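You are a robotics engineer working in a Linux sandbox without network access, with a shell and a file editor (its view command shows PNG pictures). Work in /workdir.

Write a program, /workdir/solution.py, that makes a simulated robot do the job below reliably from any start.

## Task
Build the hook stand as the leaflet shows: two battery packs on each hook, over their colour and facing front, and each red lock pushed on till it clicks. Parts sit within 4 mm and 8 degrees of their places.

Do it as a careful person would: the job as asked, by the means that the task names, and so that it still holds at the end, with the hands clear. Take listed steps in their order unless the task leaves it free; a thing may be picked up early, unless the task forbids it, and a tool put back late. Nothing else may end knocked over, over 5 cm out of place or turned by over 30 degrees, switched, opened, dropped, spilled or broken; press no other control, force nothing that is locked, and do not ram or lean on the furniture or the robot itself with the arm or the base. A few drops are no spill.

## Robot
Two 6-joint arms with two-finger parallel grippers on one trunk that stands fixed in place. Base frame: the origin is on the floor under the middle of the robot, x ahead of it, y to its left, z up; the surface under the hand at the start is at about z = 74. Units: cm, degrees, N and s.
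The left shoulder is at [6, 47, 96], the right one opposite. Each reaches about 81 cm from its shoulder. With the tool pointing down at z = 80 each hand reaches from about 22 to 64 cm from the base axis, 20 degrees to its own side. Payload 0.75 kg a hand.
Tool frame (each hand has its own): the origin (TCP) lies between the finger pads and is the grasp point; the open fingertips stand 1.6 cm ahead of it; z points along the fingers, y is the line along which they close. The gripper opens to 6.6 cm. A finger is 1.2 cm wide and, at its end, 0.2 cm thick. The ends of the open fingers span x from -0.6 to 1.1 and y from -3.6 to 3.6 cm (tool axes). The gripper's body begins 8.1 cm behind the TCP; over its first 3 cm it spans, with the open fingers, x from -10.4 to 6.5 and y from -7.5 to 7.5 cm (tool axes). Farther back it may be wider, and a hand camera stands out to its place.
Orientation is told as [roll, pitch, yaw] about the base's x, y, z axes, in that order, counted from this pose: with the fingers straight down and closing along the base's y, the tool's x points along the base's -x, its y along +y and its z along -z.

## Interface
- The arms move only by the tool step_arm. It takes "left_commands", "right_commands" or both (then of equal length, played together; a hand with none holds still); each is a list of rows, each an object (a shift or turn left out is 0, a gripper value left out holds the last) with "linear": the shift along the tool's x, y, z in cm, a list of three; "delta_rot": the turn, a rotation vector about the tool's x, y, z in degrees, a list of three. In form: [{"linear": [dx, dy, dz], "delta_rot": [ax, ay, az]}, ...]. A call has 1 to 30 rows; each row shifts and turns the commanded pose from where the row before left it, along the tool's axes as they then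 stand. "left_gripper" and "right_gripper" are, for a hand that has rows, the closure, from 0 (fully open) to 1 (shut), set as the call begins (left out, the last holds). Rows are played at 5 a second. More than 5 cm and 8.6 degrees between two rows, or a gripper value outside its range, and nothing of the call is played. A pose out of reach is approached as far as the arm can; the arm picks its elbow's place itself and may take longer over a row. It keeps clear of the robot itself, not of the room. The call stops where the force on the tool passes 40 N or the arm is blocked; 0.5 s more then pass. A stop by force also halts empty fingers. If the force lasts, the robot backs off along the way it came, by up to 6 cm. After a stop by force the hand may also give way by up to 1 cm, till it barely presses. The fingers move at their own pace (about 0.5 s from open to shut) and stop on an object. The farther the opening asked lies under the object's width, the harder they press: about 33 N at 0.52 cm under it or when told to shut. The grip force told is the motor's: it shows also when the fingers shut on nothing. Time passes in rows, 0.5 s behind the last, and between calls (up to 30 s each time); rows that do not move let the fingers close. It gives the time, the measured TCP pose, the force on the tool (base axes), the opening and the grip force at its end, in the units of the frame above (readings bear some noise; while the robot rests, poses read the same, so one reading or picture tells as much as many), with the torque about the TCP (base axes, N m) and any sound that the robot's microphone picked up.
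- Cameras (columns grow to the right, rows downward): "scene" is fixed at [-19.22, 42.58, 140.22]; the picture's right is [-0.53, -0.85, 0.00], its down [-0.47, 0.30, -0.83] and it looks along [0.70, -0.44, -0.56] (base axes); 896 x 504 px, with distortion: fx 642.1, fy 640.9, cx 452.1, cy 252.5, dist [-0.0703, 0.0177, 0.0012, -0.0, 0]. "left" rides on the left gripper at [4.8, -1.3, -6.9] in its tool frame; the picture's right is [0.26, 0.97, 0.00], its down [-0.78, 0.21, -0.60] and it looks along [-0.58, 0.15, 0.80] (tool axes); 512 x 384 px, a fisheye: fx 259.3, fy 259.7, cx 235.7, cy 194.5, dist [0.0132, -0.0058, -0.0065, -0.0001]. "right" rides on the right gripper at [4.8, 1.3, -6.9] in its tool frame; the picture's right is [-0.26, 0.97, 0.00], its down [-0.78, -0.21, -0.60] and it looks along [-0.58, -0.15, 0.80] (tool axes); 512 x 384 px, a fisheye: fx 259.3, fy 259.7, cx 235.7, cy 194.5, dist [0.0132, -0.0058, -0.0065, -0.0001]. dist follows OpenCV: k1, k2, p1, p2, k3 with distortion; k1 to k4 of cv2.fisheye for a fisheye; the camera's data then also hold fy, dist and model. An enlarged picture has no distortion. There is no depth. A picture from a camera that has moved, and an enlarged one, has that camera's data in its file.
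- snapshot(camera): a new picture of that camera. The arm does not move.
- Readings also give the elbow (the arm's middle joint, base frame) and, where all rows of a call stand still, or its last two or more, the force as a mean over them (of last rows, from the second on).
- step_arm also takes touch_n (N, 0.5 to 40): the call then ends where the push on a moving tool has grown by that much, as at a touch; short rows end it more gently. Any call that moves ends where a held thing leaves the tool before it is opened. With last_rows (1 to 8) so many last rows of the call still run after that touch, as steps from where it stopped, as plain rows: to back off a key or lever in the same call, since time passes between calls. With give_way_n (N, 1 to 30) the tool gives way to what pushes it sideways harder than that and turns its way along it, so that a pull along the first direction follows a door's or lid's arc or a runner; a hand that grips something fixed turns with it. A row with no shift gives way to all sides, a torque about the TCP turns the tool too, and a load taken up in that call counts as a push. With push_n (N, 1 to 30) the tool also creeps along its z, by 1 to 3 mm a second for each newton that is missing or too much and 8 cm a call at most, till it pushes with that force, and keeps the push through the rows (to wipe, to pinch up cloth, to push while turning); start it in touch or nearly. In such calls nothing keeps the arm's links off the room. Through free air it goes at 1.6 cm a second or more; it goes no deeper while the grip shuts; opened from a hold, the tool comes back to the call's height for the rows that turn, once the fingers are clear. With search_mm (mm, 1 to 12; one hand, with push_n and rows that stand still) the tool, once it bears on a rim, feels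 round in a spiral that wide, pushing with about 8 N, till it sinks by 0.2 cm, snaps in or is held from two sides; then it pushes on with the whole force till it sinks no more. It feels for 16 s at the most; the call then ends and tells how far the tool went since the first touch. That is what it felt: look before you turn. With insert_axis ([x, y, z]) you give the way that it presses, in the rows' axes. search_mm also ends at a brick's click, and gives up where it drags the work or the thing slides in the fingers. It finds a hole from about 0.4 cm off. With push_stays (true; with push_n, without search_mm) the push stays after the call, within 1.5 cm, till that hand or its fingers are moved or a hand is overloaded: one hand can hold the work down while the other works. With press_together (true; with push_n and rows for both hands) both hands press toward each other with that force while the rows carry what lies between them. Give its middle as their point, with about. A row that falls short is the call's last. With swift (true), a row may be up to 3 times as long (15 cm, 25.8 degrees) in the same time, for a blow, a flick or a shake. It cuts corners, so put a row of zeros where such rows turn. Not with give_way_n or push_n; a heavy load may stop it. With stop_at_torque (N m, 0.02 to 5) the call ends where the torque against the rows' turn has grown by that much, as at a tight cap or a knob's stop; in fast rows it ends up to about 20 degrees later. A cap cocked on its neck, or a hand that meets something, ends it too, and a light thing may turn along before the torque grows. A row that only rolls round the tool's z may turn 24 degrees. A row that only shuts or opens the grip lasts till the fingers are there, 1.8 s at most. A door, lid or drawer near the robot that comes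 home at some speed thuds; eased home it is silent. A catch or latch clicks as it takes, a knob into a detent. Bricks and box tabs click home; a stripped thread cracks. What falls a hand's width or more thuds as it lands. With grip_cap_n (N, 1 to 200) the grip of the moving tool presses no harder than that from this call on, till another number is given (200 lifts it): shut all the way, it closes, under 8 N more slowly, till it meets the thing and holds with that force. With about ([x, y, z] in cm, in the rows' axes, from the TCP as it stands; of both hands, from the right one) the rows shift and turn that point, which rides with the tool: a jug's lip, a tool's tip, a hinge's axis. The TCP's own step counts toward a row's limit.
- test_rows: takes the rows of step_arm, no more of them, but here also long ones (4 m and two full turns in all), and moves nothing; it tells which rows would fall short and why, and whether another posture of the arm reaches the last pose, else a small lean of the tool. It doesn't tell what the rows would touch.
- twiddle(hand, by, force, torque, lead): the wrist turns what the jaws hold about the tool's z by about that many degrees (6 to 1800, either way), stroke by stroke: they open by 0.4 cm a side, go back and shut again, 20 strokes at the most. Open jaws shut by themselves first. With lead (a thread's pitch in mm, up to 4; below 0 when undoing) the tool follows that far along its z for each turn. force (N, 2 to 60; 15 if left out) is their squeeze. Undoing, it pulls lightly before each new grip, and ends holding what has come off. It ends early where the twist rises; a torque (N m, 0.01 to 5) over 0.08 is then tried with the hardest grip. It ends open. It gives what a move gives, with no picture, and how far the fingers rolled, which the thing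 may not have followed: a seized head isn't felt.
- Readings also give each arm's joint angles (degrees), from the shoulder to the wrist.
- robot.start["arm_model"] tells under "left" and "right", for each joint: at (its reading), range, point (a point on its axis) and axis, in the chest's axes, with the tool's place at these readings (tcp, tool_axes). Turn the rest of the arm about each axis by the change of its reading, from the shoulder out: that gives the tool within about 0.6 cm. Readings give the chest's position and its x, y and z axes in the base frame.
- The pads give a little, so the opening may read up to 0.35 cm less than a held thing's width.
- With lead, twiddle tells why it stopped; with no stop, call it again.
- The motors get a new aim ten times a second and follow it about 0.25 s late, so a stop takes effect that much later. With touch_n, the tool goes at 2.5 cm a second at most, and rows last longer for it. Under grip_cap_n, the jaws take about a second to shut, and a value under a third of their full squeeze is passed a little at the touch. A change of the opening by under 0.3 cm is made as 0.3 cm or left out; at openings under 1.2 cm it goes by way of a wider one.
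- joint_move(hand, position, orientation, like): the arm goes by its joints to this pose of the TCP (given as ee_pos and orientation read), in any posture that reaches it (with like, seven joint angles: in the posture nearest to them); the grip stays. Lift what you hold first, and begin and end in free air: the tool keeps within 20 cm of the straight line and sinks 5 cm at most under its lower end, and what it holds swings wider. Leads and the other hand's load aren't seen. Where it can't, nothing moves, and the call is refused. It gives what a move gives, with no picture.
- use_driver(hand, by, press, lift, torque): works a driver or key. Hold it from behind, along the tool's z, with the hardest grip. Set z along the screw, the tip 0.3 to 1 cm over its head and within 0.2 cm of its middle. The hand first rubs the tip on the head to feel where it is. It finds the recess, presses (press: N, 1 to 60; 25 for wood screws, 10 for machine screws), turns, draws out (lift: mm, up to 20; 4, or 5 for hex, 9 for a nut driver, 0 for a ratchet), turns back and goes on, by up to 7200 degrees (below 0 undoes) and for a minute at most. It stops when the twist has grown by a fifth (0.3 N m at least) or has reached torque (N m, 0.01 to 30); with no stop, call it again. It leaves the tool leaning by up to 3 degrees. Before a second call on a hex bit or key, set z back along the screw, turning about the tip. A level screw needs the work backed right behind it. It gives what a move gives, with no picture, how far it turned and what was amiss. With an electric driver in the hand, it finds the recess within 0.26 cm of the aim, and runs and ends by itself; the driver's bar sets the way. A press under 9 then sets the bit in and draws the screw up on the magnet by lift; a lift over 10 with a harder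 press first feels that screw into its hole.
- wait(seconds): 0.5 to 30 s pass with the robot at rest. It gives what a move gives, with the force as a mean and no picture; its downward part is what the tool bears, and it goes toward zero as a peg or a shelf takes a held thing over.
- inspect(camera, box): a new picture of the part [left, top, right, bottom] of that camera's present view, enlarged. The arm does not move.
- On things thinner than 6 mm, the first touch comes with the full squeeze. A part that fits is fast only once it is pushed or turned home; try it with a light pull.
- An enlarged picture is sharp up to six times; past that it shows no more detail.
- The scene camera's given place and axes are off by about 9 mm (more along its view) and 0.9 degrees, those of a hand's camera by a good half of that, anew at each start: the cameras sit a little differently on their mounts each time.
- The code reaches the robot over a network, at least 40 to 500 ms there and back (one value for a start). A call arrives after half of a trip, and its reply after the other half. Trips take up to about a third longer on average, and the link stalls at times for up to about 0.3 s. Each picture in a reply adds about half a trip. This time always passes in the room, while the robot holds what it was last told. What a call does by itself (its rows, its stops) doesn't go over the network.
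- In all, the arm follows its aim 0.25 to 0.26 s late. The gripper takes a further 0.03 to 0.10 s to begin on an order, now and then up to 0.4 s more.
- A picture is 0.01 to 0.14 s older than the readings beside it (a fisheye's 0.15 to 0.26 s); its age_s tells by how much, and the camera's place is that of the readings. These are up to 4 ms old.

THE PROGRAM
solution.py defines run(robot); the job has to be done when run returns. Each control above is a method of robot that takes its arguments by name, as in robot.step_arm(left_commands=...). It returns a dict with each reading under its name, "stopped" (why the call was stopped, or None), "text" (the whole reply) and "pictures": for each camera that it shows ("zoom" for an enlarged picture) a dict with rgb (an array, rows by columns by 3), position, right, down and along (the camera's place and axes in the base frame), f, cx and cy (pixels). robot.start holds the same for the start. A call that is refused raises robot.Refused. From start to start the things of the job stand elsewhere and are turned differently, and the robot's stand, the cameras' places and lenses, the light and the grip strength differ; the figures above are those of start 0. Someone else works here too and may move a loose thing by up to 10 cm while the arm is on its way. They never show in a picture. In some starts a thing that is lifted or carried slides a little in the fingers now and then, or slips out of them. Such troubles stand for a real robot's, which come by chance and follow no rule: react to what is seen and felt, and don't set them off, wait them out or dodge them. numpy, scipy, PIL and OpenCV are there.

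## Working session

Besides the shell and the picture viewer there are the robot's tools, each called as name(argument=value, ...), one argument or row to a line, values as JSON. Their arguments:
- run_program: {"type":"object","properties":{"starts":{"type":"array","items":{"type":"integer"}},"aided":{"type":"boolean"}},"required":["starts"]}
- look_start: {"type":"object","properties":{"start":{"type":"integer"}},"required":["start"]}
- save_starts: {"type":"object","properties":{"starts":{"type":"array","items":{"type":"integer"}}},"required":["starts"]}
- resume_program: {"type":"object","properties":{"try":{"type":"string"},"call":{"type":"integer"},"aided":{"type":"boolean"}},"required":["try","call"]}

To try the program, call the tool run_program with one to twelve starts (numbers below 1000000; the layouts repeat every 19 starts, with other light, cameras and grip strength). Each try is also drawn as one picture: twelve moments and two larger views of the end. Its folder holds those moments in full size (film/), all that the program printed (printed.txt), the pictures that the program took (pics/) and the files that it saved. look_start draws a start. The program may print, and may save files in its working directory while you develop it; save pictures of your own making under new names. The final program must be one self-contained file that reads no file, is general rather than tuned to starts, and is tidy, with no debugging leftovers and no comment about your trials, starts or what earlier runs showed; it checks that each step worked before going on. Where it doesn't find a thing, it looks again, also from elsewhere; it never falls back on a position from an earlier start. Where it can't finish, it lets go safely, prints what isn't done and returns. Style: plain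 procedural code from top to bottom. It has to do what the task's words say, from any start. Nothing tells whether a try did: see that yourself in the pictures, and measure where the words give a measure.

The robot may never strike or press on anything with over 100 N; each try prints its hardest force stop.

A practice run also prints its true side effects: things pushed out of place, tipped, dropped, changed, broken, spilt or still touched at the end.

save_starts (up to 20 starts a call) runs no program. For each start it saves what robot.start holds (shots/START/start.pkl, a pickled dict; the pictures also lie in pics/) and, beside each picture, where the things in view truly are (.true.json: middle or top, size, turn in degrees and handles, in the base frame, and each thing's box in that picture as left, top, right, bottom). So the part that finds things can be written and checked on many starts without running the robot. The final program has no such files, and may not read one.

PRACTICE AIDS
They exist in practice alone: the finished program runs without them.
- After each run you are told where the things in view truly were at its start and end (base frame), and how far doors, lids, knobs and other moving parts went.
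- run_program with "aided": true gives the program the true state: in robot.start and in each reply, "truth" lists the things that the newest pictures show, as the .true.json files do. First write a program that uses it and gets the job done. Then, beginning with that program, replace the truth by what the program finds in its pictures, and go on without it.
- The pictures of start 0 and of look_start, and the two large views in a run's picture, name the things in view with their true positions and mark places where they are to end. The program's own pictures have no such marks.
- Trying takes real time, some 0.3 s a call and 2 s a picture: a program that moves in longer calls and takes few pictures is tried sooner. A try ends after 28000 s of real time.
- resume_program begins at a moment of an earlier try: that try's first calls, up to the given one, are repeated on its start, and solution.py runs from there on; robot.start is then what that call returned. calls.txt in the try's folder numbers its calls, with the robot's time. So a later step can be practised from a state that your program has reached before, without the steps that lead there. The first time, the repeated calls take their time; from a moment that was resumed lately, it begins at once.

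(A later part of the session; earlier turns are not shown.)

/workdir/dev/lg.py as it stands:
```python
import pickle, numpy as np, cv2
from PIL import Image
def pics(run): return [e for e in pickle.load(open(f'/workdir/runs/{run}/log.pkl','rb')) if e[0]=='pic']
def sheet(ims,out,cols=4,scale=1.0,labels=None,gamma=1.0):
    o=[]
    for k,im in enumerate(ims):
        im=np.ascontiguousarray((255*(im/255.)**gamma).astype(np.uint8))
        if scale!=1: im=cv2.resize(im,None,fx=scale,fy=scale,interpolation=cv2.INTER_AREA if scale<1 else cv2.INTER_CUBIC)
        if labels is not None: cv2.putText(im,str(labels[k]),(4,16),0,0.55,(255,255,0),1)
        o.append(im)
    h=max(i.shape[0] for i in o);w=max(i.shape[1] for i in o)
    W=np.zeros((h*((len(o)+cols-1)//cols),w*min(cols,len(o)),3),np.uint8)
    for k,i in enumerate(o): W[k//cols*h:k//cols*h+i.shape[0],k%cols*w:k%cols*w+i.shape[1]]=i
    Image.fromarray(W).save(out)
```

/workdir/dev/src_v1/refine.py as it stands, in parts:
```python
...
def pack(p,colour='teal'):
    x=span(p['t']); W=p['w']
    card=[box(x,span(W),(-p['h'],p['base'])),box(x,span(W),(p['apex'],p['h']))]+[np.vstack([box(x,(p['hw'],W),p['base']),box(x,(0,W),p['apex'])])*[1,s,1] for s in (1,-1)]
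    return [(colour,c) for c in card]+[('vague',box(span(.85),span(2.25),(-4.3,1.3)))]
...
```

run_program(
  starts=[20,22,27,32,37,24],
  aided=true,
)

```text
start 20: the program ran to its end; ended at 208 s after 83 calls; force stops 0; side effects: none; picture: runs/022_start20/film.png
truly, at the start (base frame, cm): notched crossbar middle [35.8, 4.5, 76.3], turned -90.0 degrees; display hook middle [55.2, -12.2, 79.4], turned -90.0 degrees; battery pack middle [59.3, 49.5, 79.5], turned -90.0 degrees; battery pack middle [48.3, 32.3, 79.5], turned -90.0 degrees; display hook middle [55.3, -18.0, 79.5], turned -90.0 degrees; battery pack middle [59.3, 40.9, 79.5], turned -90.0 degrees; battery pack middle [37.3, 49.5, 79.5], turned -90.0 degrees; display hook middle [55.3, -23.8, 79.4], turned -90.0 degrees; battery pack middle [48.3, 40.9, 79.5], turned -90.0 degrees; battery pack middle [37.3, 32.3, 79.5], turned -90.0 degrees; display hook middle [55.3, -29.6, 79.5], turned -90.0 degrees; battery pack middle [59.3, 32.3, 79.5], turned -90.0 degrees; battery pack middle [48.3, 49.5, 79.5], turned -90.0 degrees; stop lock middle [42.3, -12.2, 75.7], turned -90.0 degrees; stop lock middle [42.3, -18.0, 75.7], turned -90.0 degrees; stop lock middle [42.3, -23.8, 75.7], turned -90.0 degrees
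truly, at the end (base frame, cm): notched crossbar middle [35.8, 4.5, 76.3], turned -90.0 degrees; display hook middle [55.2, -12.2, 79.4], turned -90.0 degrees; battery pack middle [59.3, 49.5, 79.5], turned -90.0 degrees; battery pack middle [48.3, 32.3, 79.5], turned -90.0 degrees; display hook middle [55.3, -18.0, 79.5], turned -90.0 degrees; battery pack middle [59.3, 40.9, 79.5], turned -90.0 degrees; battery pack middle [37.3, 49.5, 79.5], turned -90.0 degrees; display hook middle [55.3, -23.8, 79.4], turned -90.0 degrees; battery pack middle [48.3, 40.9, 79.5], turned -90.0 degrees; battery pack middle [37.3, 32.3, 79.5], turned -90.0 degrees; display hook middle [55.3, -29.6, 79.5], turned -90.0 degrees; battery pack middle [59.3, 32.3, 79.5], turned -90.0 degrees; battery pack middle [48.3, 49.5, 79.5], turned -90.0 degrees; stop lock middle [42.3, -12.2, 75.7], turned -90.0 degrees; stop lock middle [42.3, -18.0, 75.7], turned -90.0 degrees; stop lock middle [42.3, -23.8, 75.7], turned -90.0 degrees
Not done: crossbar, hook 1, hook 2, hook 3, hook 4, teal pack 1, orange pack 1, purple pack 1, green pack 1, teal pack 2, orange pack 2, purple pack 2, green pack 2, lock 1, lock 2, lock 3, lock 4 (no hand can take the crossbar to its place). [c83 p44 144s cpu33]

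start 22: the program ran to its end; ended at 274 s after 125 calls; force stops 0; side effects: none; picture: runs/022_start22/film.png
truly, at the start (base frame, cm): notched crossbar middle [38.7, -15.8, 76.3], turned 93.0 degrees; display hook middle [60.3, -27.2, 79.5], turned -90.0 degrees; battery pack middle [64.3, 34.5, 79.5], turned -90.0 degrees; battery pack middle [53.3, 17.3, 79.5], turned -90.0 degrees; display hook middle [60.3, -33.0, 79.5], turned -90.0 degrees; battery pack middle [64.3, 25.9, 79.5], turned -90.0 degrees; battery pack middle [42.3, 34.5, 79.5], turned -90.0 degrees; display hook middle [60.3, -38.8, 79.5], turned -90.0 degrees; battery pack middle [53.3, 25.9, 79.5], turned -90.0 degrees; battery pack middle [42.3, 17.3, 79.5], turned -90.0 degrees; display hook middle [60.3, -44.6, 79.5], turned -90.0 degrees; battery pack middle [64.3, 17.3, 79.5], turned -90.0 degrees; battery pack middle [53.3, 34.5, 79.5], turned -90.0 degrees; stop lock middle [47.3, -27.2, 75.7], turned -90.0 degrees; stop lock middle [47.3, -33.0, 75.7], turned -90.0 degrees; stop lock middle [47.3, -38.8, 75.7], turned -90.0 degrees
truly, at the end (base frame, cm): notched crossbar middle [38.7, -15.8, 76.3], turned 93.0 degrees; display hook middle [60.3, -27.2, 79.5], turned -90.0 degrees; battery pack middle [64.3, 34.5, 79.5], turned -90.0 degrees; battery pack middle [53.3, 17.3, 79.5], turned -90.0 degrees; display hook middle [60.3, -33.0, 79.5], turned -90.0 degrees; battery pack middle [64.3, 25.9, 79.5], turned -90.0 degrees; battery pack middle [42.3, 34.5, 79.5], turned -90.0 degrees; display hook middle [60.3, -38.8, 79.5], turned -90.0 degrees; battery pack middle [53.3, 25.9, 79.5], turned -90.0 degrees; battery pack middle [42.3, 17.3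, 79.5], turned -90.0 degrees; display hook middle [60.3, -44.6, 79.5], turned -90.0 degrees; battery pack middle [64.3, 17.3, 79.5], turned -90.0 degrees; battery pack middle [53.3, 34.5, 79.5], turned -90.0 degrees; stop lock middle [47.3, -27.2, 75.7], turned -90.0 degrees; stop lock middle [47.3, -33.0, 75.7], turned -90.0 degrees; stop lock middle [47.3, -38.8, 75.7], turned -90.0 degrees
Not done: crossbar, hook 1, hook 2, hook 3, hook 4, teal pack 1, orange pack 1, purple pack 1, green pack 1, teal pack 2, orange pack 2, purple pack 2, green pack 2, lock 1, lock 2, lock 3, lock 4 (no hand can take the crossbar to its place). [c125 p70 222s cpu62]

start 27: the program ran to its end; ended at 1302 s after 781 calls; force stops 0; side effects: none; picture: runs/022_start27/film.png
truly, at the start (base frame, cm): notched crossbar middle [33.5, -18.5, 74.8], turned -101.0 degrees; display hook middle [60.3, -32.2, 79.5], turned -90.0 degrees; battery pack middle [64.3, 29.5, 79.5], turned -90.0 degrees; battery pack middle [53.3, 12.3, 79.5], turned -90.0 degrees; display hook middle [60.3, -38.0, 79.5], turned -90.0 degrees; battery pack middle [64.3, 20.9, 79.5], turned -90.0 degrees; battery pack middle [42.3, 29.5, 79.5], turned -90.0 degrees; display hook middle [60.3, -43.8, 79.5], turned -90.0 degrees; battery pack middle [53.3, 20.9, 79.5], turned -90.0 degrees; battery pack middle [42.3, 12.3, 79.5], turned -90.0 degrees; display hook middle [60.3, -49.6, 79.5], turned -90.0 degrees; battery pack middle [64.3, 12.3, 79.5], turned -90.0 degrees; battery pack middle [53.3, 29.5, 79.5], turned -90.0 degrees; stop lock middle [47.3, -32.2, 75.7], turned -90.0 degrees; stop lock middle [47.3, -38.0, 75.7], turned -90.0 degrees; stop lock middle [47.3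, -43.8, 75.7], turned -90.0 degrees
truly, at the end (base frame, cm): notched crossbar middle [60.3, -10.0, 90.9], turned 90.0 degrees; display hook middle [56.2, 1.1, 90.9], turned -90.0 degrees; battery pack middle [54.9, 1.1, 86.4], turned -90.0 degrees; battery pack middle [57.3, 1.1, 86.4], turned -90.0 degrees; display hook middle [56.2, -6.3, 90.9], turned -90.0 degrees; battery pack middle [54.9, -6.3, 86.4], turned -90.0 degrees; battery pack middle [57.3, -6.3, 86.4], turned -90.0 degrees; display hook middle [56.2, -13.7, 90.9], turned -90.0 degrees; battery pack middle [55.0, -13.6, 86.4], turned -90.0 degrees; battery pack middle [57.2, -13.6, 86.4], turned -90.0 degrees; display hook middle [56.2, -21.1, 90.9], turned -90.0 degrees; battery pack middle [45.4, -0.6, 76.0], turned 156.0 degrees; battery pack middle [57.2, -21.1, 86.4], turned -90.0 degrees; stop lock middle [47.3, -32.2, 75.7], turned -90.0 degrees; stop lock middle [47.3, -38.0, 75.7], turned -90.0 degrees; stop lock middle [47.3, -43.8, 75.7], turned -90.0 degrees
Not done: green pack 2, lock 1, lock 2, lock 3, lock 4 (no hand can take the green pack 2 to its place). [c781 p429 1032s cpu164]

start 32: the program ran to its end; ended at 1696 s after 1081 calls; force stops 0; side effects: none; picture: runs/022_start32/film.png
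truly, at the start (base frame, cm): notched crossbar middle [33.4, 3.1, 74.8], turned 80.0 degrees; display hook middle [60.3, -27.2, 79.5], turned -90.0 degrees; battery pack middle [64.3, 34.5, 79.5], turned -90.0 degrees; battery pack middle [53.3, 17.3, 79.5], turned -90.0 degrees; display hook middle [60.3, -33.0, 79.5], turned -90.0 degrees; battery pack middle [64.3, 25.9, 79.5], turned -90.0 degrees; battery pack middle [42.3, 34.5, 79.5], turned -90.0 degrees; display hook middle [60.3, -38.8, 79.5], turned -90.0 degrees; battery pack middle [53.3, 25.9, 79.5], turned -90.0 degrees; battery pack middle [42.3, 17.3, 79.5], turned -90.0 degrees; display hook middle [60.3, -44.6, 79.5], turned -90.0 degrees; battery pack middle [64.3, 17.3, 79.5], turned -90.0 degrees; battery pack middle [53.3, 34.5, 79.5], turned -90.0 degrees; stop lock middle [47.3, -27.2, 75.7], turned -90.0 degrees; stop lock middle [47.3, -33.0, 75.7], turned -90.0 degrees; stop lock middle [47.3, -38.8, 75.7], turned -90.0 degrees
truly, at the end (base frame, cm): notched crossbar middle [60.5, -5.0, 90.9], turned -90.0 degrees; display hook middle [56.5, 6.3, 90.9], turned -90.0 degrees; battery pack middle [55.1, 6.3, 86.4], turned -90.0 degrees; battery pack middle [57.4, 6.3, 86.4], turned -90.0 degrees; display hook middle [56.5, -1.2, 90.9], turned -90.0 degrees; battery pack middle [55.1, -1.2, 86.4], turned -90.0 degrees; battery pack middle [57.5, -1.2, 86.4], turned -90.0 degrees; display hook middle [56.5, -8.7, 90.9], turned -90.0 degrees; battery pack middle [55.0, -8.7, 86.4], turned -90.0 degrees; battery pack middle [57.5, -8.7, 86.4], turned -90.0 degrees; display hook middle [56.5, -16.2, 90.9], turned -90.0 degrees; battery pack middle [55.1, -16.2, 86.4], turned -90.0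 degrees; battery pack middle [57.5, -16.2, 86.4], turned -90.0 degrees; stop lock middle [51.7, 6.3, 90.2], turned -90.0 degrees; stop lock middle [51.7, -1.2, 90.2], turned -90.0 degrees; stop lock middle [51.7, -8.7, 90.2], turned -90.0 degrees
The hook stand is built. [c1081 p544 1470s cpu215]

start 37: the program ran to its end; ended at 185 s after 84 calls; force stops 0; side effects: none; picture: runs/022_start37/film.png
truly, at the start (base frame, cm): notched crossbar middle [41.6, -3.5, 76.3], turned -97.0 degrees; display hook middle [65.3, -17.2, 79.5], turned -90.0 degrees; battery pack middle [69.3, 44.5, 79.5], turned -90.0 degrees; battery pack middle [58.3, 27.3, 79.5], turned -90.0 degrees; display hook middle [65.3, -23.0, 79.5], turned -90.0 degrees; battery pack middle [69.3, 35.9, 79.5], turned -90.0 degrees; battery pack middle [47.3, 44.5, 79.5], turned -90.0 degrees; display hook middle [65.3, -28.8, 79.5], turned -90.0 degrees; battery pack middle [58.3, 35.9, 79.5], turned -90.0 degrees; battery pack middle [47.3, 27.3, 79.5], turned -90.0 degrees; display hook middle [65.3, -34.6, 79.5], turned -90.0 degrees; battery pack middle [69.3, 27.3, 79.5], turned -90.0 degrees; battery pack middle [58.3, 44.5, 79.5], turned -90.0 degrees; stop lock middle [52.3, -17.2, 75.7], turned -90.0 degrees; stop lock middle [52.3, -23.0, 75.7], turned -90.0 degrees; stop lock middle [52.3, -28.8, 75.7], turned -90.0 degrees
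truly, at the end (base frame, cm): notched crossbar middle [41.6, -3.5, 76.3], turned -97.0 degrees; display hook middle [65.3, -17.2, 79.5], turned -90.0 degrees; battery pack middle [69.3, 44.5, 79.5], turned -90.0 degrees; battery pack middle [58.3, 27.3, 79.5], turned -90.0 degrees; display hook middle [65.3, -23.0, 79.5], turned -90.0 degrees; battery pack middle [69.3, 35.9, 79.5], turned -90.0 degrees; battery pack middle [47.3, 44.5, 79.5], turned -90.0 degrees; display hook middle [65.3, -28.8, 79.5], turned -90.0 degrees; battery pack middle [58.3, 35.9, 79.5], turned -90.0 degrees; battery pack middle [47.3, 27.3, 79.5], turned -90.0 degrees; display hook middle [65.3, -34.6, 79.5], turned -90.0 degrees; battery pack middle [69.3, 27.3, 79.5], turned -90.0 degrees; battery pack middle [58.3, 44.5, 79.5], turned -90.0 degrees; stop lock middle [52.3, -17.2, 75.7], turned -90.0 degrees; stop lock middle [52.3, -23.0, 75.7], turned -90.0 degrees; stop lock middle [52.3, -28.8, 75.7], turned -90.0 degrees
Not done: crossbar, hook 1, hook 2, hook 3, hook 4, teal pack 1, orange pack 1, purple pack 1, green pack 1, teal pack 2, orange pack 2, purple pack 2, green pack 2, lock 1, lock 2, lock 3, lock 4 (no hand can take the crossbar to its place). [c84 p44 140s cpu31]

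start 24: the program ran to its end; ended at 1776 s after 964 calls; force stops 0; side effects: none; picture: runs/022_start24/film.png
truly, at the start (base frame, cm): notched crossbar middle [40.8, 5.0, 76.3], turned -90.0 degrees; display hook middle [60.3, -17.2, 79.5], turned -90.0 degrees; battery pack middle [64.3, 44.5, 79.5], turned -90.0 degrees; battery pack middle [53.3, 27.3, 79.5], turned -90.0 degrees; display hook middle [60.3, -23.0, 79.5], turned -90.0 degrees; battery pack middle [64.3, 35.9, 79.5], turned -90.0 degrees; battery pack middle [42.3, 44.5, 79.5], turned -90.0 degrees; display hook middle [60.3, -28.8, 79.5], turned -90.0 degrees; battery pack middle [53.3, 35.9, 79.5], turned -90.0 degrees; battery pack middle [42.3, 27.3, 79.5], turned -90.0 degrees; display hook middle [60.3, -34.6, 79.5], turned -90.0 degrees; battery pack middle [64.3, 27.3, 79.5], turned -90.0 degrees; battery pack middle [53.3, 44.5, 79.5], turned -90.0 degrees; stop lock middle [47.3, -17.2, 75.7], turned -90.0 degrees; stop lock middle [47.3, -23.0, 75.7], turned -90.0 degrees; stop lock middle [47.3, -28.8, 75.7], turned -90.0 degrees
truly, at the end (base frame, cm): notched crossbar middle [60.3, 5.0, 90.9], turned -90.0 degrees; display hook middle [56.3, 16.2, 90.9], turned -90.0 degrees; battery pack middle [54.9, 16.2, 86.4], turned -90.0 degrees; battery pack middle [57.3, 16.2, 86.4], turned -90.0 degrees; display hook middle [56.3, 8.7, 90.9], turned -90.0 degrees; battery pack middle [55.0, 8.7, 86.4], turned -90.0 degrees; battery pack middle [57.4, 8.7, 86.4], turned -90.0 degrees; display hook middle [56.3, 1.3, 90.9], turned -90.0 degrees; battery pack middle [55.1, 1.3, 86.4], turned -90.0 degrees; battery pack middle [57.3, 1.3, 86.4],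 turned -90.0 degrees; display hook middle [56.3, -6.1, 90.9], turned -90.0 degrees; battery pack middle [55.0, -6.1, 86.4], turned -90.0 degrees; battery pack middle [57.3, -6.1, 86.4], turned -90.0 degrees; stop lock middle [53.0, 20.0, 76.4], turned -28.0 degrees; stop lock middle [47.3, -23.0, 75.7], turned -90.0 degrees; stop lock middle [47.3, -28.8, 75.7], turned -90.0 degrees
Not done: lock 1, lock 2, lock 3, lock 4 (no hand can take the lock 1 to its place). [c964 p514 1370s cpu177]
```

```bash
cd /workdir; for s in 20 22 37; do echo "--- $s"; cut -c1-230 runs/022_start$s/log.txt | head -24; done
```

```text
--- 20
== survey [c28 p10 39s cpu4]
search crossbar [c28 p10 39s cpu4]
   patch 0 2 0.55 [ -0.02  90.97   2.65 -21.9   -5.65   0.69] 2 [c31 p12 43s cpu5]
   identify crossbar 6.2 0.95 6.7 0.91 ev 0.54 [179.65  -0.94  -0.83 -20.07  -5.49   2.62]
found crossbar on kit at [35.83  4.48 75.94] x [ 1. -0. -0.] z [-0.  0. -1.] ('err', array([ 0.03, -0.02, -0.36]), -90.0, 0) [c34 p14 50s cpu8]
plan crossbar inf NONE  [c34 p14 50s cpu8]
SETBACK no hand can take the crossbar to its place [c34 p14 50s cpu8] [6.61, 6.61]
== setback crossbar [c34 p14 50s cpu8]
search crossbar [c36 p15 54s cpu8]
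   patch 0 2 0.82 [ -1.34  89.88  -1.21 -22.19  -6.05   0.83] 2 [c39 p17 59s cpu9]
   identify crossbar 7.7 0.92 7.7 0.92 ev 0.64 [179.54  -0.89  -0.32 -20.03  -5.51   2.63]
found crossbar on kit at [35.84  4.36 76.05] x [ 1. -0. -0.] z [-0. -0. -1.] ('err', array([ 0.04, -0.14, -0.25]), -90.0, 0) [c42 p19 66s cpu12]
plan crossbar inf NONE  [c42 p19 66s cpu12]
SETBACK no hand can take the crossbar to its place [c42 p19 66s cpu12] [6.61, 6.61]
== setback crossbar [c42 p19 66s cpu12]
search crossbar [c44 p20 70s cpu12]
   patch 0 2 0.69 [  -4.59 -112.07    2.87  -17.4    -4.58    2.35] 2 [c47 p22 74s cpu13]
   identify crossbar 7.1 0.89 7.1 0.89 ev 0.65 [179.54  -0.95  -0.41 -20.01  -5.56   2.6 ]
found crossbar on kit at [35.84  4.29 76.05] x [ 1. -0. -0.] z [-0. -0. -1.] ('err', array([ 0.04, -0.21, -0.25]), -90.0, 0) [c50 p24 81s cpu16]
plan crossbar inf NONE  [c50 p24 81s cpu16]
SETBACK no hand can take the crossbar to its place [c50 p24 81s cpu16] [6.61, 6.61]
== setback crossbar [c50 p24 81s cpu16]
search crossbar [c52 p25 85s cpu16]
   patch 0 2 0.69 [  -2.26 -112.02   -0.02  -17.2    -6.11    0.97] 2 [c55 p27 89s cpu17]
--- 22
== survey [c28 p10 38s cpu4]
search crossbar [c28 p10 38s cpu4]
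   patch 0 2 0.73 [ -3.06  88.18   2.85 -24.67  -9.3    1.28] 2 [c31 p12 42s cpu5]
   identify crossbar 0.0 0.50 1.0 0.56 ev 0.54 [ 120.92    2.82 -130.22  -21.77   -9.22    2.02]
   identify crossbar 1.5 0.59 1.5 0.59 ev 0.67 [ -3.66  89.59  -2.48 -24.4  -10.73   0.91]
   patch 1 2 0.63 [-151.71   -3.28  -92.97  -24.62   -9.04    1.58] 2 [c40 p18 61s cpu12]
   identify crossbar 2.3 0.65 2.4 0.66 ev 0.54 [123.06   2.92 129.11 -24.23 -10.64   1.91]
   identify crossbar 2.3 0.66 2.7 0.68 ev 0.52 [123.86   3.03 128.2  -24.27 -10.24   1.88]
   patch 2 2 0.24 [  -0.1   120.67 -131.42  -22.21   -9.25   15.21] 2 [c50 p24 82s cpu19]
   identify crossbar 0.8 0.58 0.8 0.58 ev 0.40 [  0.58 116.16   1.07 -24.13  -4.64   1.07]
   patch 3 2 0.33 [  -2.73 -141.99  104.26  -22.49    0.96   15.14] 2 [c60 p30 101s cpu25]
   identify crossbar 0.6 0.55 0.6 0.55 ev 0.42 [ -1.85  92.51  -2.45 -24.52  -4.74   0.85]
   identify crossbar 2.1 0.70 2.1 0.70 ev 0.52 [ -1.41 116.93  -2.54 -24.27  -8.     1.35]
   patch 4 2 0.67 [151.51   6.68  94.61 -24.25 -16.52   2.08] 2 [c70 p36 121s cpu31]
   identify crossbar 1.1 0.57 1.4 0.59 ev 0.57 [-147.04    4.71  -94.48  -24.24  -11.26    1.92]
   identify crossbar 9.2 0.95 9.3 0.95 ev 0.75 [-179.88   -4.72    0.72  -22.08  -10.81    2.63]
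found crossbar on kit at [ 38.09 -15.51  75.99] x [ 1.   0.1 -0. ] z [-0. -0. -1.] ('err', array([-0.61,  0.29, -0.31]), 93.0, 0) [c76 p40 135s cpu38]
plan crossbar inf NONE  [c76 p40 135s cpu38]
SETBACK no hand can take the crossbar to its place [c76 p40 135s cpu38] [6.6, 6.6]
== setback crossbar [c76 p40 135s cpu38]
search crossbar [c78 p41 138s cpu38]
   patch 0 2 0.78 [ -1.27  86.2    5.07 -24.54 -10.91   0.89] 2 [c81 p43 143s cpu39]
   identify crossbar 8.5 0.94 8.5 0.94 ev 0.76 [179.66   4.63  -0.03 -22.09 -10.76   2.56]
found crossbar on kit at [ 38.08 -15.43  75.94] x [ 1.   0.1 -0. ] z [-0. -0. -1.] ('err', array([-0.62,  0.37, -0.36]), 93.0, 0) [c84 p45 149s cpu42]
--- 37
== survey [c28 p10 35s cpu4]
search crossbar [c28 p10 35s cpu4]
   patch 0 2 0.71 [  0.56  -4.28  -7.55 -23.96  -7.42  -0.46] 2 [c31 p12 40s cpu5]
   identify crossbar 7.9 0.95 8.8 0.95 ev 0.78 [ 11.3  178.89   0.29 -24.4   -8.54   2.91]
found crossbar on kit at [42.02 -3.3  76.11] x [-1.   0.1 -0. ] z [ 0.  0. -1.] ('err', array([ 0.42,  0.2 , -0.19]), -97.0, 0) [c35 p14 47s cpu8]
plan crossbar inf NONE  [c35 p14 47s cpu8]
SETBACK no hand can take the crossbar to its place [c35 p14 47s cpu8] [6.59, 6.59]
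== setback crossbar [c35 p14 47s cpu8]
search crossbar [c37 p15 51s cpu8]
   patch 0 2 0.47 [ 12.62 177.63   1.14 -24.1   -8.21   3.26] 2 [c40 p17 56s cpu9]
   identify crossbar 8.1 0.91 8.1 0.91 ev 0.75 [ 11.46 178.35   0.05 -24.43  -8.52   2.79]
found crossbar on kit at [42.28 -3.08 75.96] x [-1.   0.1 -0. ] z [ 0. -0. -1.] ('err', array([ 0.68,  0.42, -0.34]), -97.0, 0) [c43 p19 62s cpu11]
plan crossbar inf NONE  [c43 p19 62s cpu11]
SETBACK no hand can take the crossbar to its place [c43 p19 62s cpu11] [6.59, 6.59]
== setback crossbar [c43 p19 62s cpu11]
search crossbar [c45 p20 66s cpu12]
   patch 0 2 0.48 [ 12.96 171.68  -0.96 -24.13  -8.44   2.49] 2 [c48 p22 70s cpu13]
   identify crossbar 8.2 0.90 8.4 0.91 ev 0.76 [179.53 -11.47   2.03 -24.38  -8.48   2.74]
found crossbar on kit at [42.31 -3.02 75.92] x [ 1.  -0.1  0. ] z [ 0. -0. -1.] ('err', array([ 0.71,  0.48, -0.38]), -97.0, 0) [c51 p24 76s cpu16]
plan crossbar inf NONE  [c51 p24 77s cpu16]
SETBACK no hand can take the crossbar to its place [c51 p24 77s cpu16] [6.59, 6.59]
== setback crossbar [c51 p24 77s cpu16]
search crossbar [c53 p25 83s cpu16]
   patch 0 2 0.47 [  1.17  -2.68  -6.94 -24.25  -8.33  -0.41] 2 [c56 p27 87s cpu17]
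```

```bash
cd /workdir; echo "--- 27"; grep -n "" runs/022_start27/log.txt | cut -c1-230 | awk 'NR<14' ; grep -n "SETBACK" runs/022_start{27,24,32}/log.txt | cut -c1-200; echo; tail -75 runs/022_start27/log.txt | head -40 | cut -c1-230
```

```text
--- 27
1:== survey [c28 p10 37s cpu4]
2:search crossbar [c28 p10 37s cpu4]
3:   patch 0 2 0.66 [-131.87    7.01  116.95  -24.75   -8.8     0.54] 2 [c31 p12 42s cpu6]
4:   identify crossbar 9.1 0.92 9.2 0.92 ev 0.91 [  -8.61 -104.27   -9.25  -26.01   -8.71    0.22]
5:found crossbar on kit at [ 33.33 -18.7   74.56] x [-0.2  0.   1. ] z [-1.   0.2 -0.2] ('err', array([-0.17, -0.2 , -0.24]), -101.0, 100) [c34 p14 48s cpu8]
6:plan crossbar 3.0 r pt[0,0,1.6] z[-1,-0.3,0] y[0,0,1] width 6.60 [c34 p14 48s cpu8]
7:plan crossbar 1.5 r pt[0,0,1.6] z[-1,-0.3,0] y[0,0,1] width 3.04 [c49 p21 67s cpu9]
8:entered [ 0.01 -0.01 -0.   -0.01 -0.01  0.27]
9:placed [-0.01 -0.25  0.01  0.01 -0.04 -0.  ]
10:final [-0.01 -0.36  0.01  0.01 -0.02  0.01] 0.92
11:== crossbar [c77 p39 107s cpu12]
12:plan hook 1 1.6 r pt[-2.6,0,-1.5] z[0.6,0.3,-0.7] y[0,0.9,0.4] width 4.75 [c77 p39 109s cpu14]
13:plan hook 1 0.2 r pt[-2.6,0,-1.5] z[0.6,0.3,-0.8] y[0,0.9,0.4] width 0.26 [c95 p46 136s cpu17]
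runs/022_start27/log.txt:88:SETBACK the left arm stopped: stopped in row 20 (left hand): the held thing left the tool; the commanded pose is now the measured one [c719 p387 937s cpu132] [0.0, 6.6]
runs/022_start27/log.txt:95:SETBACK no hand can take the green pack 2 to its place [c730 p394 952s cpu138] [1.72, 6.6]
runs/022_start27/log.txt:102:SETBACK no hand can take the green pack 2 to its place [c740 p401 968s cpu143] [1.72, 6.6]
runs/022_start27/log.txt:109:SETBACK no hand can take the green pack 2 to its place [c750 p408 982s cpu148] [1.72, 6.6]
runs/022_start27/log.txt:116:SETBACK no hand can take the green pack 2 to its place [c760 p415 997s cpu153] [1.72, 6.6]
runs/022_start27/log.txt:123:SETBACK no hand can take the green pack 2 to its place [c770 p422 1013s cpu159] [1.72, 6.6]
runs/022_start27/log.txt:131:SETBACK no hand can take the green pack 2 to its place [c780 p429 1029s cpu164] [1.72, 6.6]
runs/022_start24/log.txt:28:SETBACK the right arm cannot go straight there [c244 p119 362s cpu33] [2.11, 0.26]
runs/022_start24/log.txt:35:SETBACK the hook 2 is not where it was thought to be [c259 p129 403s cpu44] [2.11, 0.31]
runs/022_start24/log.txt:116:SETBACK the lock 1 does not sit right [c901 p472 1267s cpu150] [2.0, 3.46]
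runs/022_start24/log.txt:123:SETBACK no hand can take the lock 1 to its place [c913 p479 1288s cpu155] [2.0, 3.46]
runs/022_start24/log.txt:130:SETBACK no hand can take the lock 1 to its place [c923 p486 1304s cpu159] [2.0, 3.46]
runs/022_start24/log.txt:137:SETBACK no hand can take the lock 1 to its place [c933 p493 1320s cpu163] [2.0, 3.46]
runs/022_start24/log.txt:144:SETBACK no hand can take the lock 1 to its place [c943 p500 1335s cpu168] [2.0, 3.46]
runs/022_start24/log.txt:151:SETBACK no hand can take the lock 1 to its place [c953 p507 1352s cpu172] [2.0, 3.46]
runs/022_start24/log.txt:158:SETBACK no hand can take the lock 1 to its place [c963 p514 1367s cpu177] [2.0, 3.46]

plan green pack 1 7.0 l pt[0,-1.8,2.8] z[0,-0.5,-0.9] y[1,0,0] > r pt[0,0,0] z[1,0,-0.3] y[0,1,0] @[43,2,85] width 0.20 [c464 p248 643s cpu86]
plan green pack 1 1.7 r pt[0,0,0] z[1,0,-0.3] y[0,1,0] width 5.54 [c483 p257 668s cpu88]
entered [-0.05 -0.02  0.02]
placed [ 0.29 -0.03 -0.13 -0.11  0.03  0.03]
final [ 0.52  0.09 -0.05 -0.1   0.04 -0.02] 0.95
== green pack 1 [c513 p278 703s cpu97]
plan teal pack 2 0.7 l pt[0,0,3.4] z[0.7,0,-0.7] y[0,1,0] width 1.98 [c513 p278 703s cpu97]
plan teal pack 2 0.1 l pt[0,0,3.4] z[0.7,0,-0.7] y[0,1,0] width 5.54 [c530 p285 720s cpu98]
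   jump teal pack 2 p286 [-0.1   1.66 -0.04 -0.12 -0.   -0.73] 0.95
entered [-0.08 -0.09  0.09]
placed [ 0.08 -0.17  0.06 -0.    0.06  0.03]
final [ 0.47 -0.05  0.45 -0.02  0.03  0.  ] 0.94
== teal pack 2 [c565 p306 758s cpu103]
plan orange pack 2 10.0 l pt[0,0,3.4] z[0.5,0,-0.9] y[0,1,0] > r pt[0,0,0] z[1,0,0.3] y[0,1,0] @[36,-12,86] width 6.60 [c565 p306 759s cpu103]
plan orange pack 2 9.1 l pt[0,0,3.4] z[0.5,0,-0.9] y[0,1,0] > r pt[0,0,0] z[1,0,0.3] y[0,1,0] @[36,-12,86] width 5.54 [c583 p313 778s cpu105]
plan orange pack 2 4.3 r pt[0,0,0] z[1,0,0.3] y[0,1,0] width 5.54 [c602 p322 802s cpu107]
entered [ 0.02  0.04 -0.08]
placed [-0.1  -0.04 -0.22  0.01  0.03  0.09]
final [ 0.53 -0.04 -0.49  0.02  0.02 -0.01] 0.92
== orange pack 2 [c633 p343 835s cpu112]
plan purple pack 2 6.7 l pt[0,1.8,2.8] z[0,-0.7,-0.7] y[1,0,0] > r pt[0,0,-1.7] z[1,0,-0.3] y[0,1,0] @[44,0,85] width 6.53 [c633 p343 836s cpu113]
plan purple pack 2 6.7 l pt[0,1.8,2.8] z[0,-0.7,-0.7] y[1,0,0] > r pt[0,0,-1.7] z[1,0,-0.3] y[0,1,0] @[44,0,85] width 0.20 [c651 p350 855s cpu115]
plan purple pack 2 2.1 r pt[0,0,-1.7] z[1,0,-0.3] y[0,1,0] width 5.54 [c670 p359 876s cpu116]
entered [-0.01  0.05  0.1 ]
placed [ 0.26  0.01 -0.1   0.03 -0.02  0.13]
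final [ 0.37  0.   -0.13  0.05  0.01  0.01] 0.96
== purple pack 2 [c700 p380 905s cpu122]
plan green pack 2 23.7 l pt[0,0,0] z[0.8,-0.2,-0.5] y[0.2,1,0] > r pt[0,-1.8,2.8] z[0,0.5,-0.9] y[1,0,0] @[45,3,85] width 1.98 [c700 p380 909s cpu126]
plan green pack 2 15.9 l pt[0,0,0] z[0.8,-0.2,-0.5] y[0.3,1,0] > r pt[0,0,-3.4] z[-0.3,0,1] y[0,1,0] @[37,-9,85] > l pt[0,0,0] z[-1,0,-0.3] y[0,1,0] @[37,-9,85] > r pt[0,0,3.4] z[0.5,0,-0.9] y[0,1,0] @[37,-10,84] width 5.25 [c717 
   [call 718 step_arm] stopped in row 20 (left hand): the held thing left the tool; the commanded pose is now the measured one ['stopped in row 20 (left hand): the held thing left the tool; the commanded pose is now the measured o
SETBACK the left arm stopped: stopped in row 20 (left hand): the held thing left the tool; the commanded pose is now the measured one [c719 p387 937s cpu132] [0.0, 6.6]
== setback green pack 2 [c719 p387 937s cpu132]
search green pack 2 [c724 p390 942s cpu133]
   patch 0 2 1.12 [-81.31 -50.23 -85.53 -15.68  10.15   0.42] 1 [c727 p392 946s cpu135]
   identify green pack 2 8.5 0.93 8.5 0.93 ev 0.95 [-83.28 -64.69 -93.53 -15.43   9.42   1.2 ]
found green pack 2 on kit at [45.43 -1.29 76.09] x [-0.2  0.1  1. ] z [0.4 0.9 0. ] ('err', array([ 0.03, -0.69,  0.09]), 156.0, 90) [c730 p394 952s cpu137]
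plan green pack 2 inf NONE  [c730 p394 952s cpu138]
SETBACK no hand can take the green pack 2 to its place [c730 p394 952s cpu138] [1.72, 6.6]
== setback green pack 2 [c730 p394 952s cpu138]
search green pack 2 [c734 p397 958s cpu139]
```

```bash
cd /workdir; sed -n '24,40p;106,124p' runs/022_start24/log.txt | cut -c1-250; echo ---- 32; grep -n -A200 "== green pack 2" runs/022_start32/log.txt | cut -c1-200
```

```text
plan hook 2 4.1 r pt[-7.4,0,-1.4] z[0.7,0.3,-0.6] y[0,0.9,0.4] width 0.31 [c200 p98 302s cpu27]
entered [-0.    0.22  0.59 -0.01  0.22  0.61]
   jump hook 2 p117 [ 2.2  -7.31 -2.48 -0.23 -0.39  0.9 ] 0.79
entered [-0.14 -0.15  1.12 -0.05 -0.16  1.23]
SETBACK the right arm cannot go straight there [c244 p119 362s cpu33] [2.11, 0.26]
== setback hook 2 [c244 p119 362s cpu33]
search hook 2 [c248 p121 373s cpu33]
   patch 0 3 0.73 [  0.85 -42.69 170.61 -30.21 -51.59  17.65] 1 [c252 p124 380s cpu34]
   identify hook 2 8.1 0.77 8.1 0.77 ev 0.79 [  74.41   31.87 -144.11  -32.3   -50.96   23.05]
found hook 2 on right at [ 31.56 -45.32 100.51] x [-0.6 -0.1 -0.8] z [-0.7 -0.4  0.5] ('err', array([-0.14,  0.18,  0.11]), 113.0, 33) [c256 p127 389s cpu39]
plan hook 2 12.7 r pt[-7.4,0,-1.4] z[0.6,0.3,-0.7] y[0,0.9,0.4] > l pt[-2.6,0,-1.5] z[-0.2,0.4,0.9] y[0,0.9,0.4] @[32,-7,84] > r pt[-5.8,0,-1.5] z[0.9,0.4,-0.4] y[0,0.7,0.7] @[33,-7,83] width 0.31 [c256 p127 391s cpu41]
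SETBACK the hook 2 is not where it was thought to be [c259 p129 403s cpu44] [2.11, 0.31]
== setback hook 2 [c259 p129 403s cpu44]
search hook 2 [c265 p131 415s cpu44]
   patch 0 3 0.32 [  26.1    54.73 -158.54  -31.27  -51.     17.25] 1 [c269 p134 423s cpu45]
   identify hook 2 4.4 0.66 10.0 0.87 ev 0.70 [  49.63   60.58 -136.92  -33.4   -50.33   23.69]
found hook 2 on right at [ 30.87 -44.2  100.61] x [-0.7 -0.1 -0.7] z [-0.4 -0.8  0.5] ('err', array([-0.13,  0.2 ,  0.01]), 131.0, 46) [c273 p137 430s cpu49]
entered [ 0.05 -0.03 -0.1 ]
placed [0.23 0.08 0.17 0.1  0.05 0.02]
final [ 0.59  0.26 -0.24  0.1   0.05 -0.03] 0.96
== green pack 2 [c857 p447 1199s cpu144]
plan lock 1 6.3 r pt[-0.1,0,0] z[0.7,0,-0.7] y[0,1,0] width 6.60 [c857 p447 1199s cpu144]
plan lock 1 2.6 r pt[-0.1,0,0] z[0.8,0,-0.7] y[0,1,0] width 1.66 [c874 p454 1220s cpu145]
entered [-0.22  0.18  0.03]
placed [ 0.19 -0.11 -0.26 -0.47  0.5   0.21]
   [call 898 step_arm] None ['heard: thud'] ['heard', 'truth']
final [ 0.21 -0.09 -0.26 -0.47  0.49  0.21] 0.23
SETBACK the lock 1 does not sit right [c901 p472 1267s cpu150] [2.0, 3.46]
== setback lock 1 [c901 p472 1267s cpu150]
search lock 1 [c907 p475 1278s cpu151]
   patch 0 2 1.42 [  99.28 -149.2    -3.68   -7.77   14.97    1.39] 1 [c910 p477 1282s cpu152]
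   identify lock 1 7.5 0.99 7.5 0.99 ev 0.99 [ 60.09 -98.98 -81.3   -7.82  15.09   1.52]
found lock 1 on kit at [52.34 20.22 76.22] x [-0.5 -0.9  0. ] z [-0.9  0.4 -0.2] ('err', array([-0.66,  0.22, -0.18]), -28.0, 90) [c913 p479 1287s cpu154]
plan lock 1 inf NONE  [c913 p479 1288s cpu155]
SETBACK no hand can take the lock 1 to its place [c913 p479 1288s cpu155] [2.0, 3.46]
== setback lock 1 [c913 p479 1288s cpu155]
---- 32
90:== green pack 2 [c748 p399 968s cpu152]
91-plan lock 1 2.0 r pt[-0.1,0,0] z[0.6,0,-0.8] y[0,1,0] width 1.97 [c748 p399 968s cpu152]
92-plan lock 1 0.1 r pt[-0.1,0,0] z[0.6,0,-0.8] y[0,1,0] width 1.68 [c766 p406 986s cpu153]
93-entered [-0.49  0.28  0.1 ]
94-entered [ 0.1  -0.06  0.15]
95-placed [ 0.19  0.18  0.2  -0.09 -0.02  0.09]
96-final [-0.35  0.62  0.33 -0.16 -0.04  0.09] 0.99
97-click plan 0.8 lock 1 l pt[-0.1,0,0] z[0.4,0,-0.9] y[0,1,0] dy 41 hold [-11.   9.   1.] [ 0.6  0.3 -0.7]
98-   push 8.0 [-8.75  1.67 -1.94] [0.1  0.02 0.18] [-0.79 -0.91 22.65] [-1.14  1.13 -0.04]
99-   push 10.5 [-8.9  -0.29 -1.22] [0.13 0.02 0.23] [-0.8  -0.92 22.95] [-1.15  1.14 -0.05]
100-   push 13.0 [-10.5   -0.97  -1.13] [0.14 0.09 0.22] [-0.37 -1.16 22.56] [-1.16  1.15 -0.05]
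101-   push 15.5 [-11.3   -1.68  -1.26] [0.16 0.11 0.26] [-0.68 -0.99 22.93] [-1.17  1.16 -0.05]
102-   [call 832 step_arm] None ['heard: snap'] ['heard', 'truth']
103-   push 18.0 [-9.65 -6.27  0.29] [0.28 0.12 0.23] [-0.42 -0.98 22.93] [-1.17  1.17 -0.05]
104-clicked [-1.15  0.84 -0.01  0.04 -0.01  0.11] [-0.03  0.08 -0.11 -0.49  0.05  0.01]
105-== lock 1 [c842 p440 1110s cpu172]
106-plan lock 2 1.6 r pt[-0.1,0,0] z[0.2,0,-1] y[0,1,0] width 0.00 [c842 p440 1110s cpu173]
107-plan lock 2 0.2 r pt[-0.1,0,0] z[0.2,0,-1] y[0,1,0] width 1.68 [c857 p447 1124s cpu173]
108-entered [-0.38  0.14  0.  ]
109-placed [-0.24  0.42  0.12 -0.07 -0.03  0.09]
110-final [-0.38  0.73  0.62 -0.1   0.01  0.08] 0.98
111-click plan 1.4 lock 2 r pt[-0.1,0,0] z[0.4,0.3,-0.8] y[0,0.9,0.4] dy 46 hold [-11.   3.   1.] [ 0.7 -0.3 -0.7]
112-   push 8.0 [-5.09  3.23 -0.38] [0.11 0.03 0.03] [-1.    2.21 22.04] [-1.15 -0.97 -0.04]
113-   push 10.5 [-8.65  0.34 -1.53] [ 0.11 -0.07  0.08] [-0.96  2.08 22.07] [-1.15 -0.99 -0.03]
114-   push 13.0 [-9.94  1.39 -0.96] [ 0.13 -0.04  0.17] [-1.47  1.64 21.57] [-1.16 -0.99 -0.04]
115-   push 15.5 [-10.8    2.78  -0.68] [ 0.16 -0.04  0.21] [-0.8   2.2  21.74] [-1.17 -1.   -0.04]
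116-   [call 904 step_arm] None ['heard: snap'] ['heard', 'truth']
117-   push 18.0 [-14.96   0.21  -1.47] [ 0.25 -0.11  0.22] [-1.17  1.63 22.13] [-1.17 -1.01 -0.04]
118-clicked [ 0.59  0.95  0.4   0.06 -0.05  0.11] [-0.04  0.08 -0.04 -0.44  0.06  0.01]
119-== lock 2 [c914 p472 1225s cpu186]
120-plan lock 3 1.7 r pt[-0.1,0,0] z[0,0,-1] y[0,1,0] width 3.48 [c914 p472 1225s cpu186]
121-plan lock 3 0.4 r pt[-0.1,0,0] z[0,0,-1] y[0,1,0] width 1.68 [c931 p479 1238s cpu187]
122-entered [-0.06  0.06 -0.01]
123-placed [-0.21  0.09  0.19 -0.06  0.06 -0.01]
124-final [-0.    0.67  0.6  -0.07  0.04  0.01] 0.98
125-click plan 0.8 lock 3 r pt[-0.1,0,0] z[0.4,0.3,-0.8] y[0,0.9,0.4] dy 39 hold [-11.  -3.   1.] [ 0.7 -0.3 -0.7]
126-   push 8.0 [-5.88  1.22 -1.5 ] [0.06 0.02 0.04] [-1.7   3.26 22.32] [-1.36 -1.13 -0.03]
127-   push 10.5 [-8.85  0.11 -1.48] [0.09 0.01 0.08] [-1.51  3.48 22.95] [-1.37 -1.13 -0.03]
128-   push 13.0 [-10.57   0.67  -1.79] [ 0.12 -0.05  0.08] [-1.72  3.26 22.54] [-1.38 -1.14 -0.03]
129-   push 15.5 [-9.91  2.3  -1.  ] [ 0.13 -0.04  0.15] [-1.12  2.87 22.31] [-1.39 -1.15 -0.03]
130-   push 18.0 [-11.99   1.74  -1.5 ] [ 0.16 -0.06  0.2 ] [-1.26  2.62 22.23] [-1.38 -1.15 -0.04]
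131-   [call 980 step_arm] None ['heard: snap'] ['heard', 'truth']
132-   push 20.5 [-12.17   3.99  -2.55] [ 0.25 -0.1   0.27] [-1.31  2.51 22.24] [-1.39 -1.17 -0.04]
133-clicked [ 0.43  0.64  0.06  0.04 -0.08  0.09] [-0.04  0.08 -0.02 -0.4   0.01  0.01]
134-== lock 3 [c990 p504 1339s cpu200]
135-plan lock 4 1.4 r pt[-0.1,0,0] z[-0.2,0,-1] y[0,1,0] width 3.48 [c990 p504 1339s cpu200]
136-plan lock 4 0.3 r pt[-0.1,0,0] z[-0.2,0,-1] y[0,1,0] width 1.68 [c1005 p511 1352s cpu201]
137-entered [-0.07  0.02  0.  ]
138-placed [ 0.24 -0.22  0.14 -0.07  0.02  0.  ]
139-final [ 0.25  0.4  -0.2  -0.09  0.02  0.02] 0.98
140-click plan 2.2 lock 4 r pt[-0.1,0,0] z[0.6,0,-0.8] y[0,1,0] dy 31 hold [-11.  -3.   1.] [ 0.7 -0.3 -0.7]
141-   push 8.0 [-5.43  1.16 -1.18] [ 0.08 -0.02 -0.01] [-1.67  1.11 20.59] [-1.71 -1.21 -0.34]
142-   push 10.5 [-8.32  0.81 -1.82] [ 0.12 -0.07  0.13] [-1.79  0.74 20.37] [-1.79 -1.2  -0.39]
143-   push 13.0 [-10.37   1.4   -0.67] [0.13 0.02 0.19] [-2.13  0.76 20.15] [-1.85 -1.23 -0.47]
144-   push 15.5 [-11.55   1.06  -1.27] [ 0.15 -0.02  0.23] [-1.67  0.74 19.79] [-1.94 -1.24 -0.53]
145-   [call 1054 step_arm] None ['heard: snap'] ['heard', 'truth']
146-   push 18.0 [-10.57   2.92  -2.5 ] [ 0.27 -0.09  0.28] [-2.05  0.87 20.29] [-1.99 -1.25 -0.56]
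147-clicked [-0.03  0.62 -0.04  0.06 -0.03  0.07] [-0.05  0.1  -0.01 -0.37 -0.05  0.01]
148-== lock 4 [c1064 p536 1447s cpu212]
149-review [('hook 1', np.float64(0.66), np.float64(0.08)), ('teal pack 1', np.float64(0.91), np.float64(0.23)), ('teal pack 2', np.float64(0.87), np.float64(0.1)), ('lock 1', np.float64(0.96), np.flo
150-review [('hook 2', np.float64(0.76), np.float64(0.11)), ('orange pack 1', np.float64(0.98), np.float64(0.1)), ('orange pack 2', np.float64(0.93), np.float64(0.09)), ('lock 2', np.float64(0.71), np
151-review [('hook 3', np.float64(0.74), np.float64(0.05)), ('purple pack 1', np.float64(0.94), np.float64(0.04)), ('purple pack 2', np.float64(0.91), np.float64(0.16)), ('lock 3', np.float64(0.82), n
152-review [('hook 4', np.float64(0.71), np.float64(0.07)), ('green pack 1', np.float64(0.94), np.float64(0.04)), ('green pack 2', np.float64(0.94), np.float64(0.05)), ('lock 4', np.float64(0.97), np.
```

```bash
cd /workdir
cat /tmp/t6.py; cat src/view.py; ls runs/022_start22/st | head -3
```

```text
import sys; sys.path.insert(0,'/workdir/src')
from view import *
def views_of(run,name,N,lose=True):
    V=[]
    for n in N:
        w,pic=load(run,n); w['nodes'][name]['lost']=True; observe(w,[pic]); B=all_bodies(w); cam=where(w,pic['camera'])
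        V.append((dict(pic,strange=strangeness(pic,cam,scenery(B),w['nodes'][name]['shape']['material'][0])),cam,B))
    return w,V
if __name__=='__main__':
    run,name=sys.argv[1:3]; t=time.time(); w,V=views_of(run,name,list(map(int,sys.argv[3:]))); say(time.time()-t)
    last=where(w,name); t=time.time(); s,P=guess_poses(w,name,V,last); say(time.time()-t)
    for k in range(4): say('%.2f'%s[k],twist(inv(where(w,'kit'))@P[k]))
    t=time.time(); T=identify(w,name,V,last); say(time.time()-t)
    ims=[]
    for pic,cam,B in V:
        im=pic['rgb'].copy(); st=cv2.cvtColor((pic['strange']*255).astype(np.uint8),cv2.COLOR_GRAY2RGB)
        for TT,col,I in ((P[0],(255,0,0),st),(T,(255,0,255),im)):
            if TT is None: continue
            b=(name,w['nodes'][name]['shape'],TT); o=outline(pic,cam,scenery(B+[b]),b,5)
            if o:
                for p in project(pic,o[0]).round().astype(int): cv2.circle(I,tuple(map(int,p)),1,col,-1)
        ims+=[im,st]
    sheet(ims,'/tmp/a.png',4,float(os.environ.get('S',0.6)))
"""view.py run pic... : overlays of the model (before the fit: cyan, after: magenta)"""
import sys; sys.path.insert(0,'/workdir/dev')
from lg import sheet
for f in ('a_base','b_vision','c_motion','d_job','e_steps','f_fit','g_search','h_run','dbg'): exec(open('/workdir/src/%s.py'%f).read())
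observe,measure,take_picture=_observe,measure,_take_picture
class Fake:
    start=pickle.load(open('/workdir/shots/0/start.pkl','rb'))
_W=[]
def load(run,n):
    if not _W: _W.append(start_world(Fake))
    w=_W[0]; pic,state,calls,truth=pickle.load(open('/workdir/runs/%s/st/%03d.pkl'%(run,n),'rb')); restore(w,state)
    pic['rgb']=cv2.imdecode(pic['jpg'],1); pic['image']=cv2.GaussianBlur(pic['rgb'].astype(np.float32)/255,(0,0),.8); pic['truth']=truth; pic['calls']=calls
    return w,pic
def overlay(w,pic,im,col,z=1):
    B=thing_bodies(w)+arm_bodies(w,'left')+arm_bodies(w,'right'); sc=scenery(B); cam=where(w,pic['camera'])
    for b in thing_bodies(w):
        o=outline(pic,cam,sc,b,7/z)
        if o:
            for p in np.round((project(pic,o[0])+.5)*z-.5).astype(int): cv2.circle(im,tuple(map(int,p)),1,col,-1)
def picture_of(run,n,mode='fit',z=1):
    w,pic=load(run,n); im=np.ascontiguousarray(cv2.resize((255*(pic['rgb']/255.)**.65).astype(np.uint8),None,fx=z,fy=z,interpolation=cv2.INTER_CUBIC))
    if mode in('both','pre'): overlay(w,pic,im,(0,255,255),z)
    if mode in('both','fit'): observe(w,[pic]); print(n,'; '.join(DBG['log'])); DBG['log'].clear(); overlay(w,pic,im,(255,0,255),z)
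    return im
if __name__=='__main__':
    run,mode,scale,cols=sys.argv[1],sys.argv[2],float(sys.argv[3]),int(sys.argv[4]); N=list(map(int,sys.argv[5:]))
    sheet([picture_of(run,n,mode,max(scale,1)) for n in N],'/tmp/a.png',cols,min(scale,1),labels=N)
def hit(w,pic,node,px,axis,val):
    M=where(w,pic['camera'],node); d=M[:3,:3]@np.r_[(np.array(px,float)-pic['centre'])/pic['f'],1]; o=M[:3,3]
    return (o+d*(val-o[axis])/d[axis]).round(2)
def scatter(series,xr,yr,title='',S=(260,220)):
    im=np.full((S[1],S[0],3),255,np.uint8); f=lambda x,y:(int((x-xr[0])/(xr[1]-xr[0])*(S[0]-10)+5),int((yr[1]-y)/(yr[1]-yr[0])*(S[1]-10)+5))
    for v in np.linspace(*yr,9): cv2.line(im,f(xr[0],v),f(xr[1],v),(150,150,150) if abs(v)<1e-9 else (225,225,225))
    cv2.line(im,f(0,yr[0]),f(0,yr[1]),(150,150,150))
    for x,y,c in series: cv2.circle(im,f(np.clip(x,*xr),np.clip(y,*yr)),2,c,-1)
    cv2.putText(im,title,(6,16),0,.45,(0,0,0)); return im
001.pkl
002.pkl
003.pkl
```

```bash
cd /workdir; S=0.45 python /tmp/t6.py 022_start22 crossbar 11 12 13 14
```

```text
2.0214807987213135
0.9903049468994141
1.52 [  1.17 -93.57   2.26 -19.76  -9.19   0.62]
1.51 [ -3.87  87.55   2.93 -24.85  -9.46   1.33]
1.48 [ -5.85  91.63  -1.11 -24.98  -8.85   1.3 ]
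1.47 [ -0.23   0.87   3.19 -22.45  -9.41  -0.78]
   identify crossbar 9.5 0.94 9.5 0.94 ev 0.74 [ -4.33 179.6   -0.76 -22.33 -10.78   2.69]
2.3332386016845703
```

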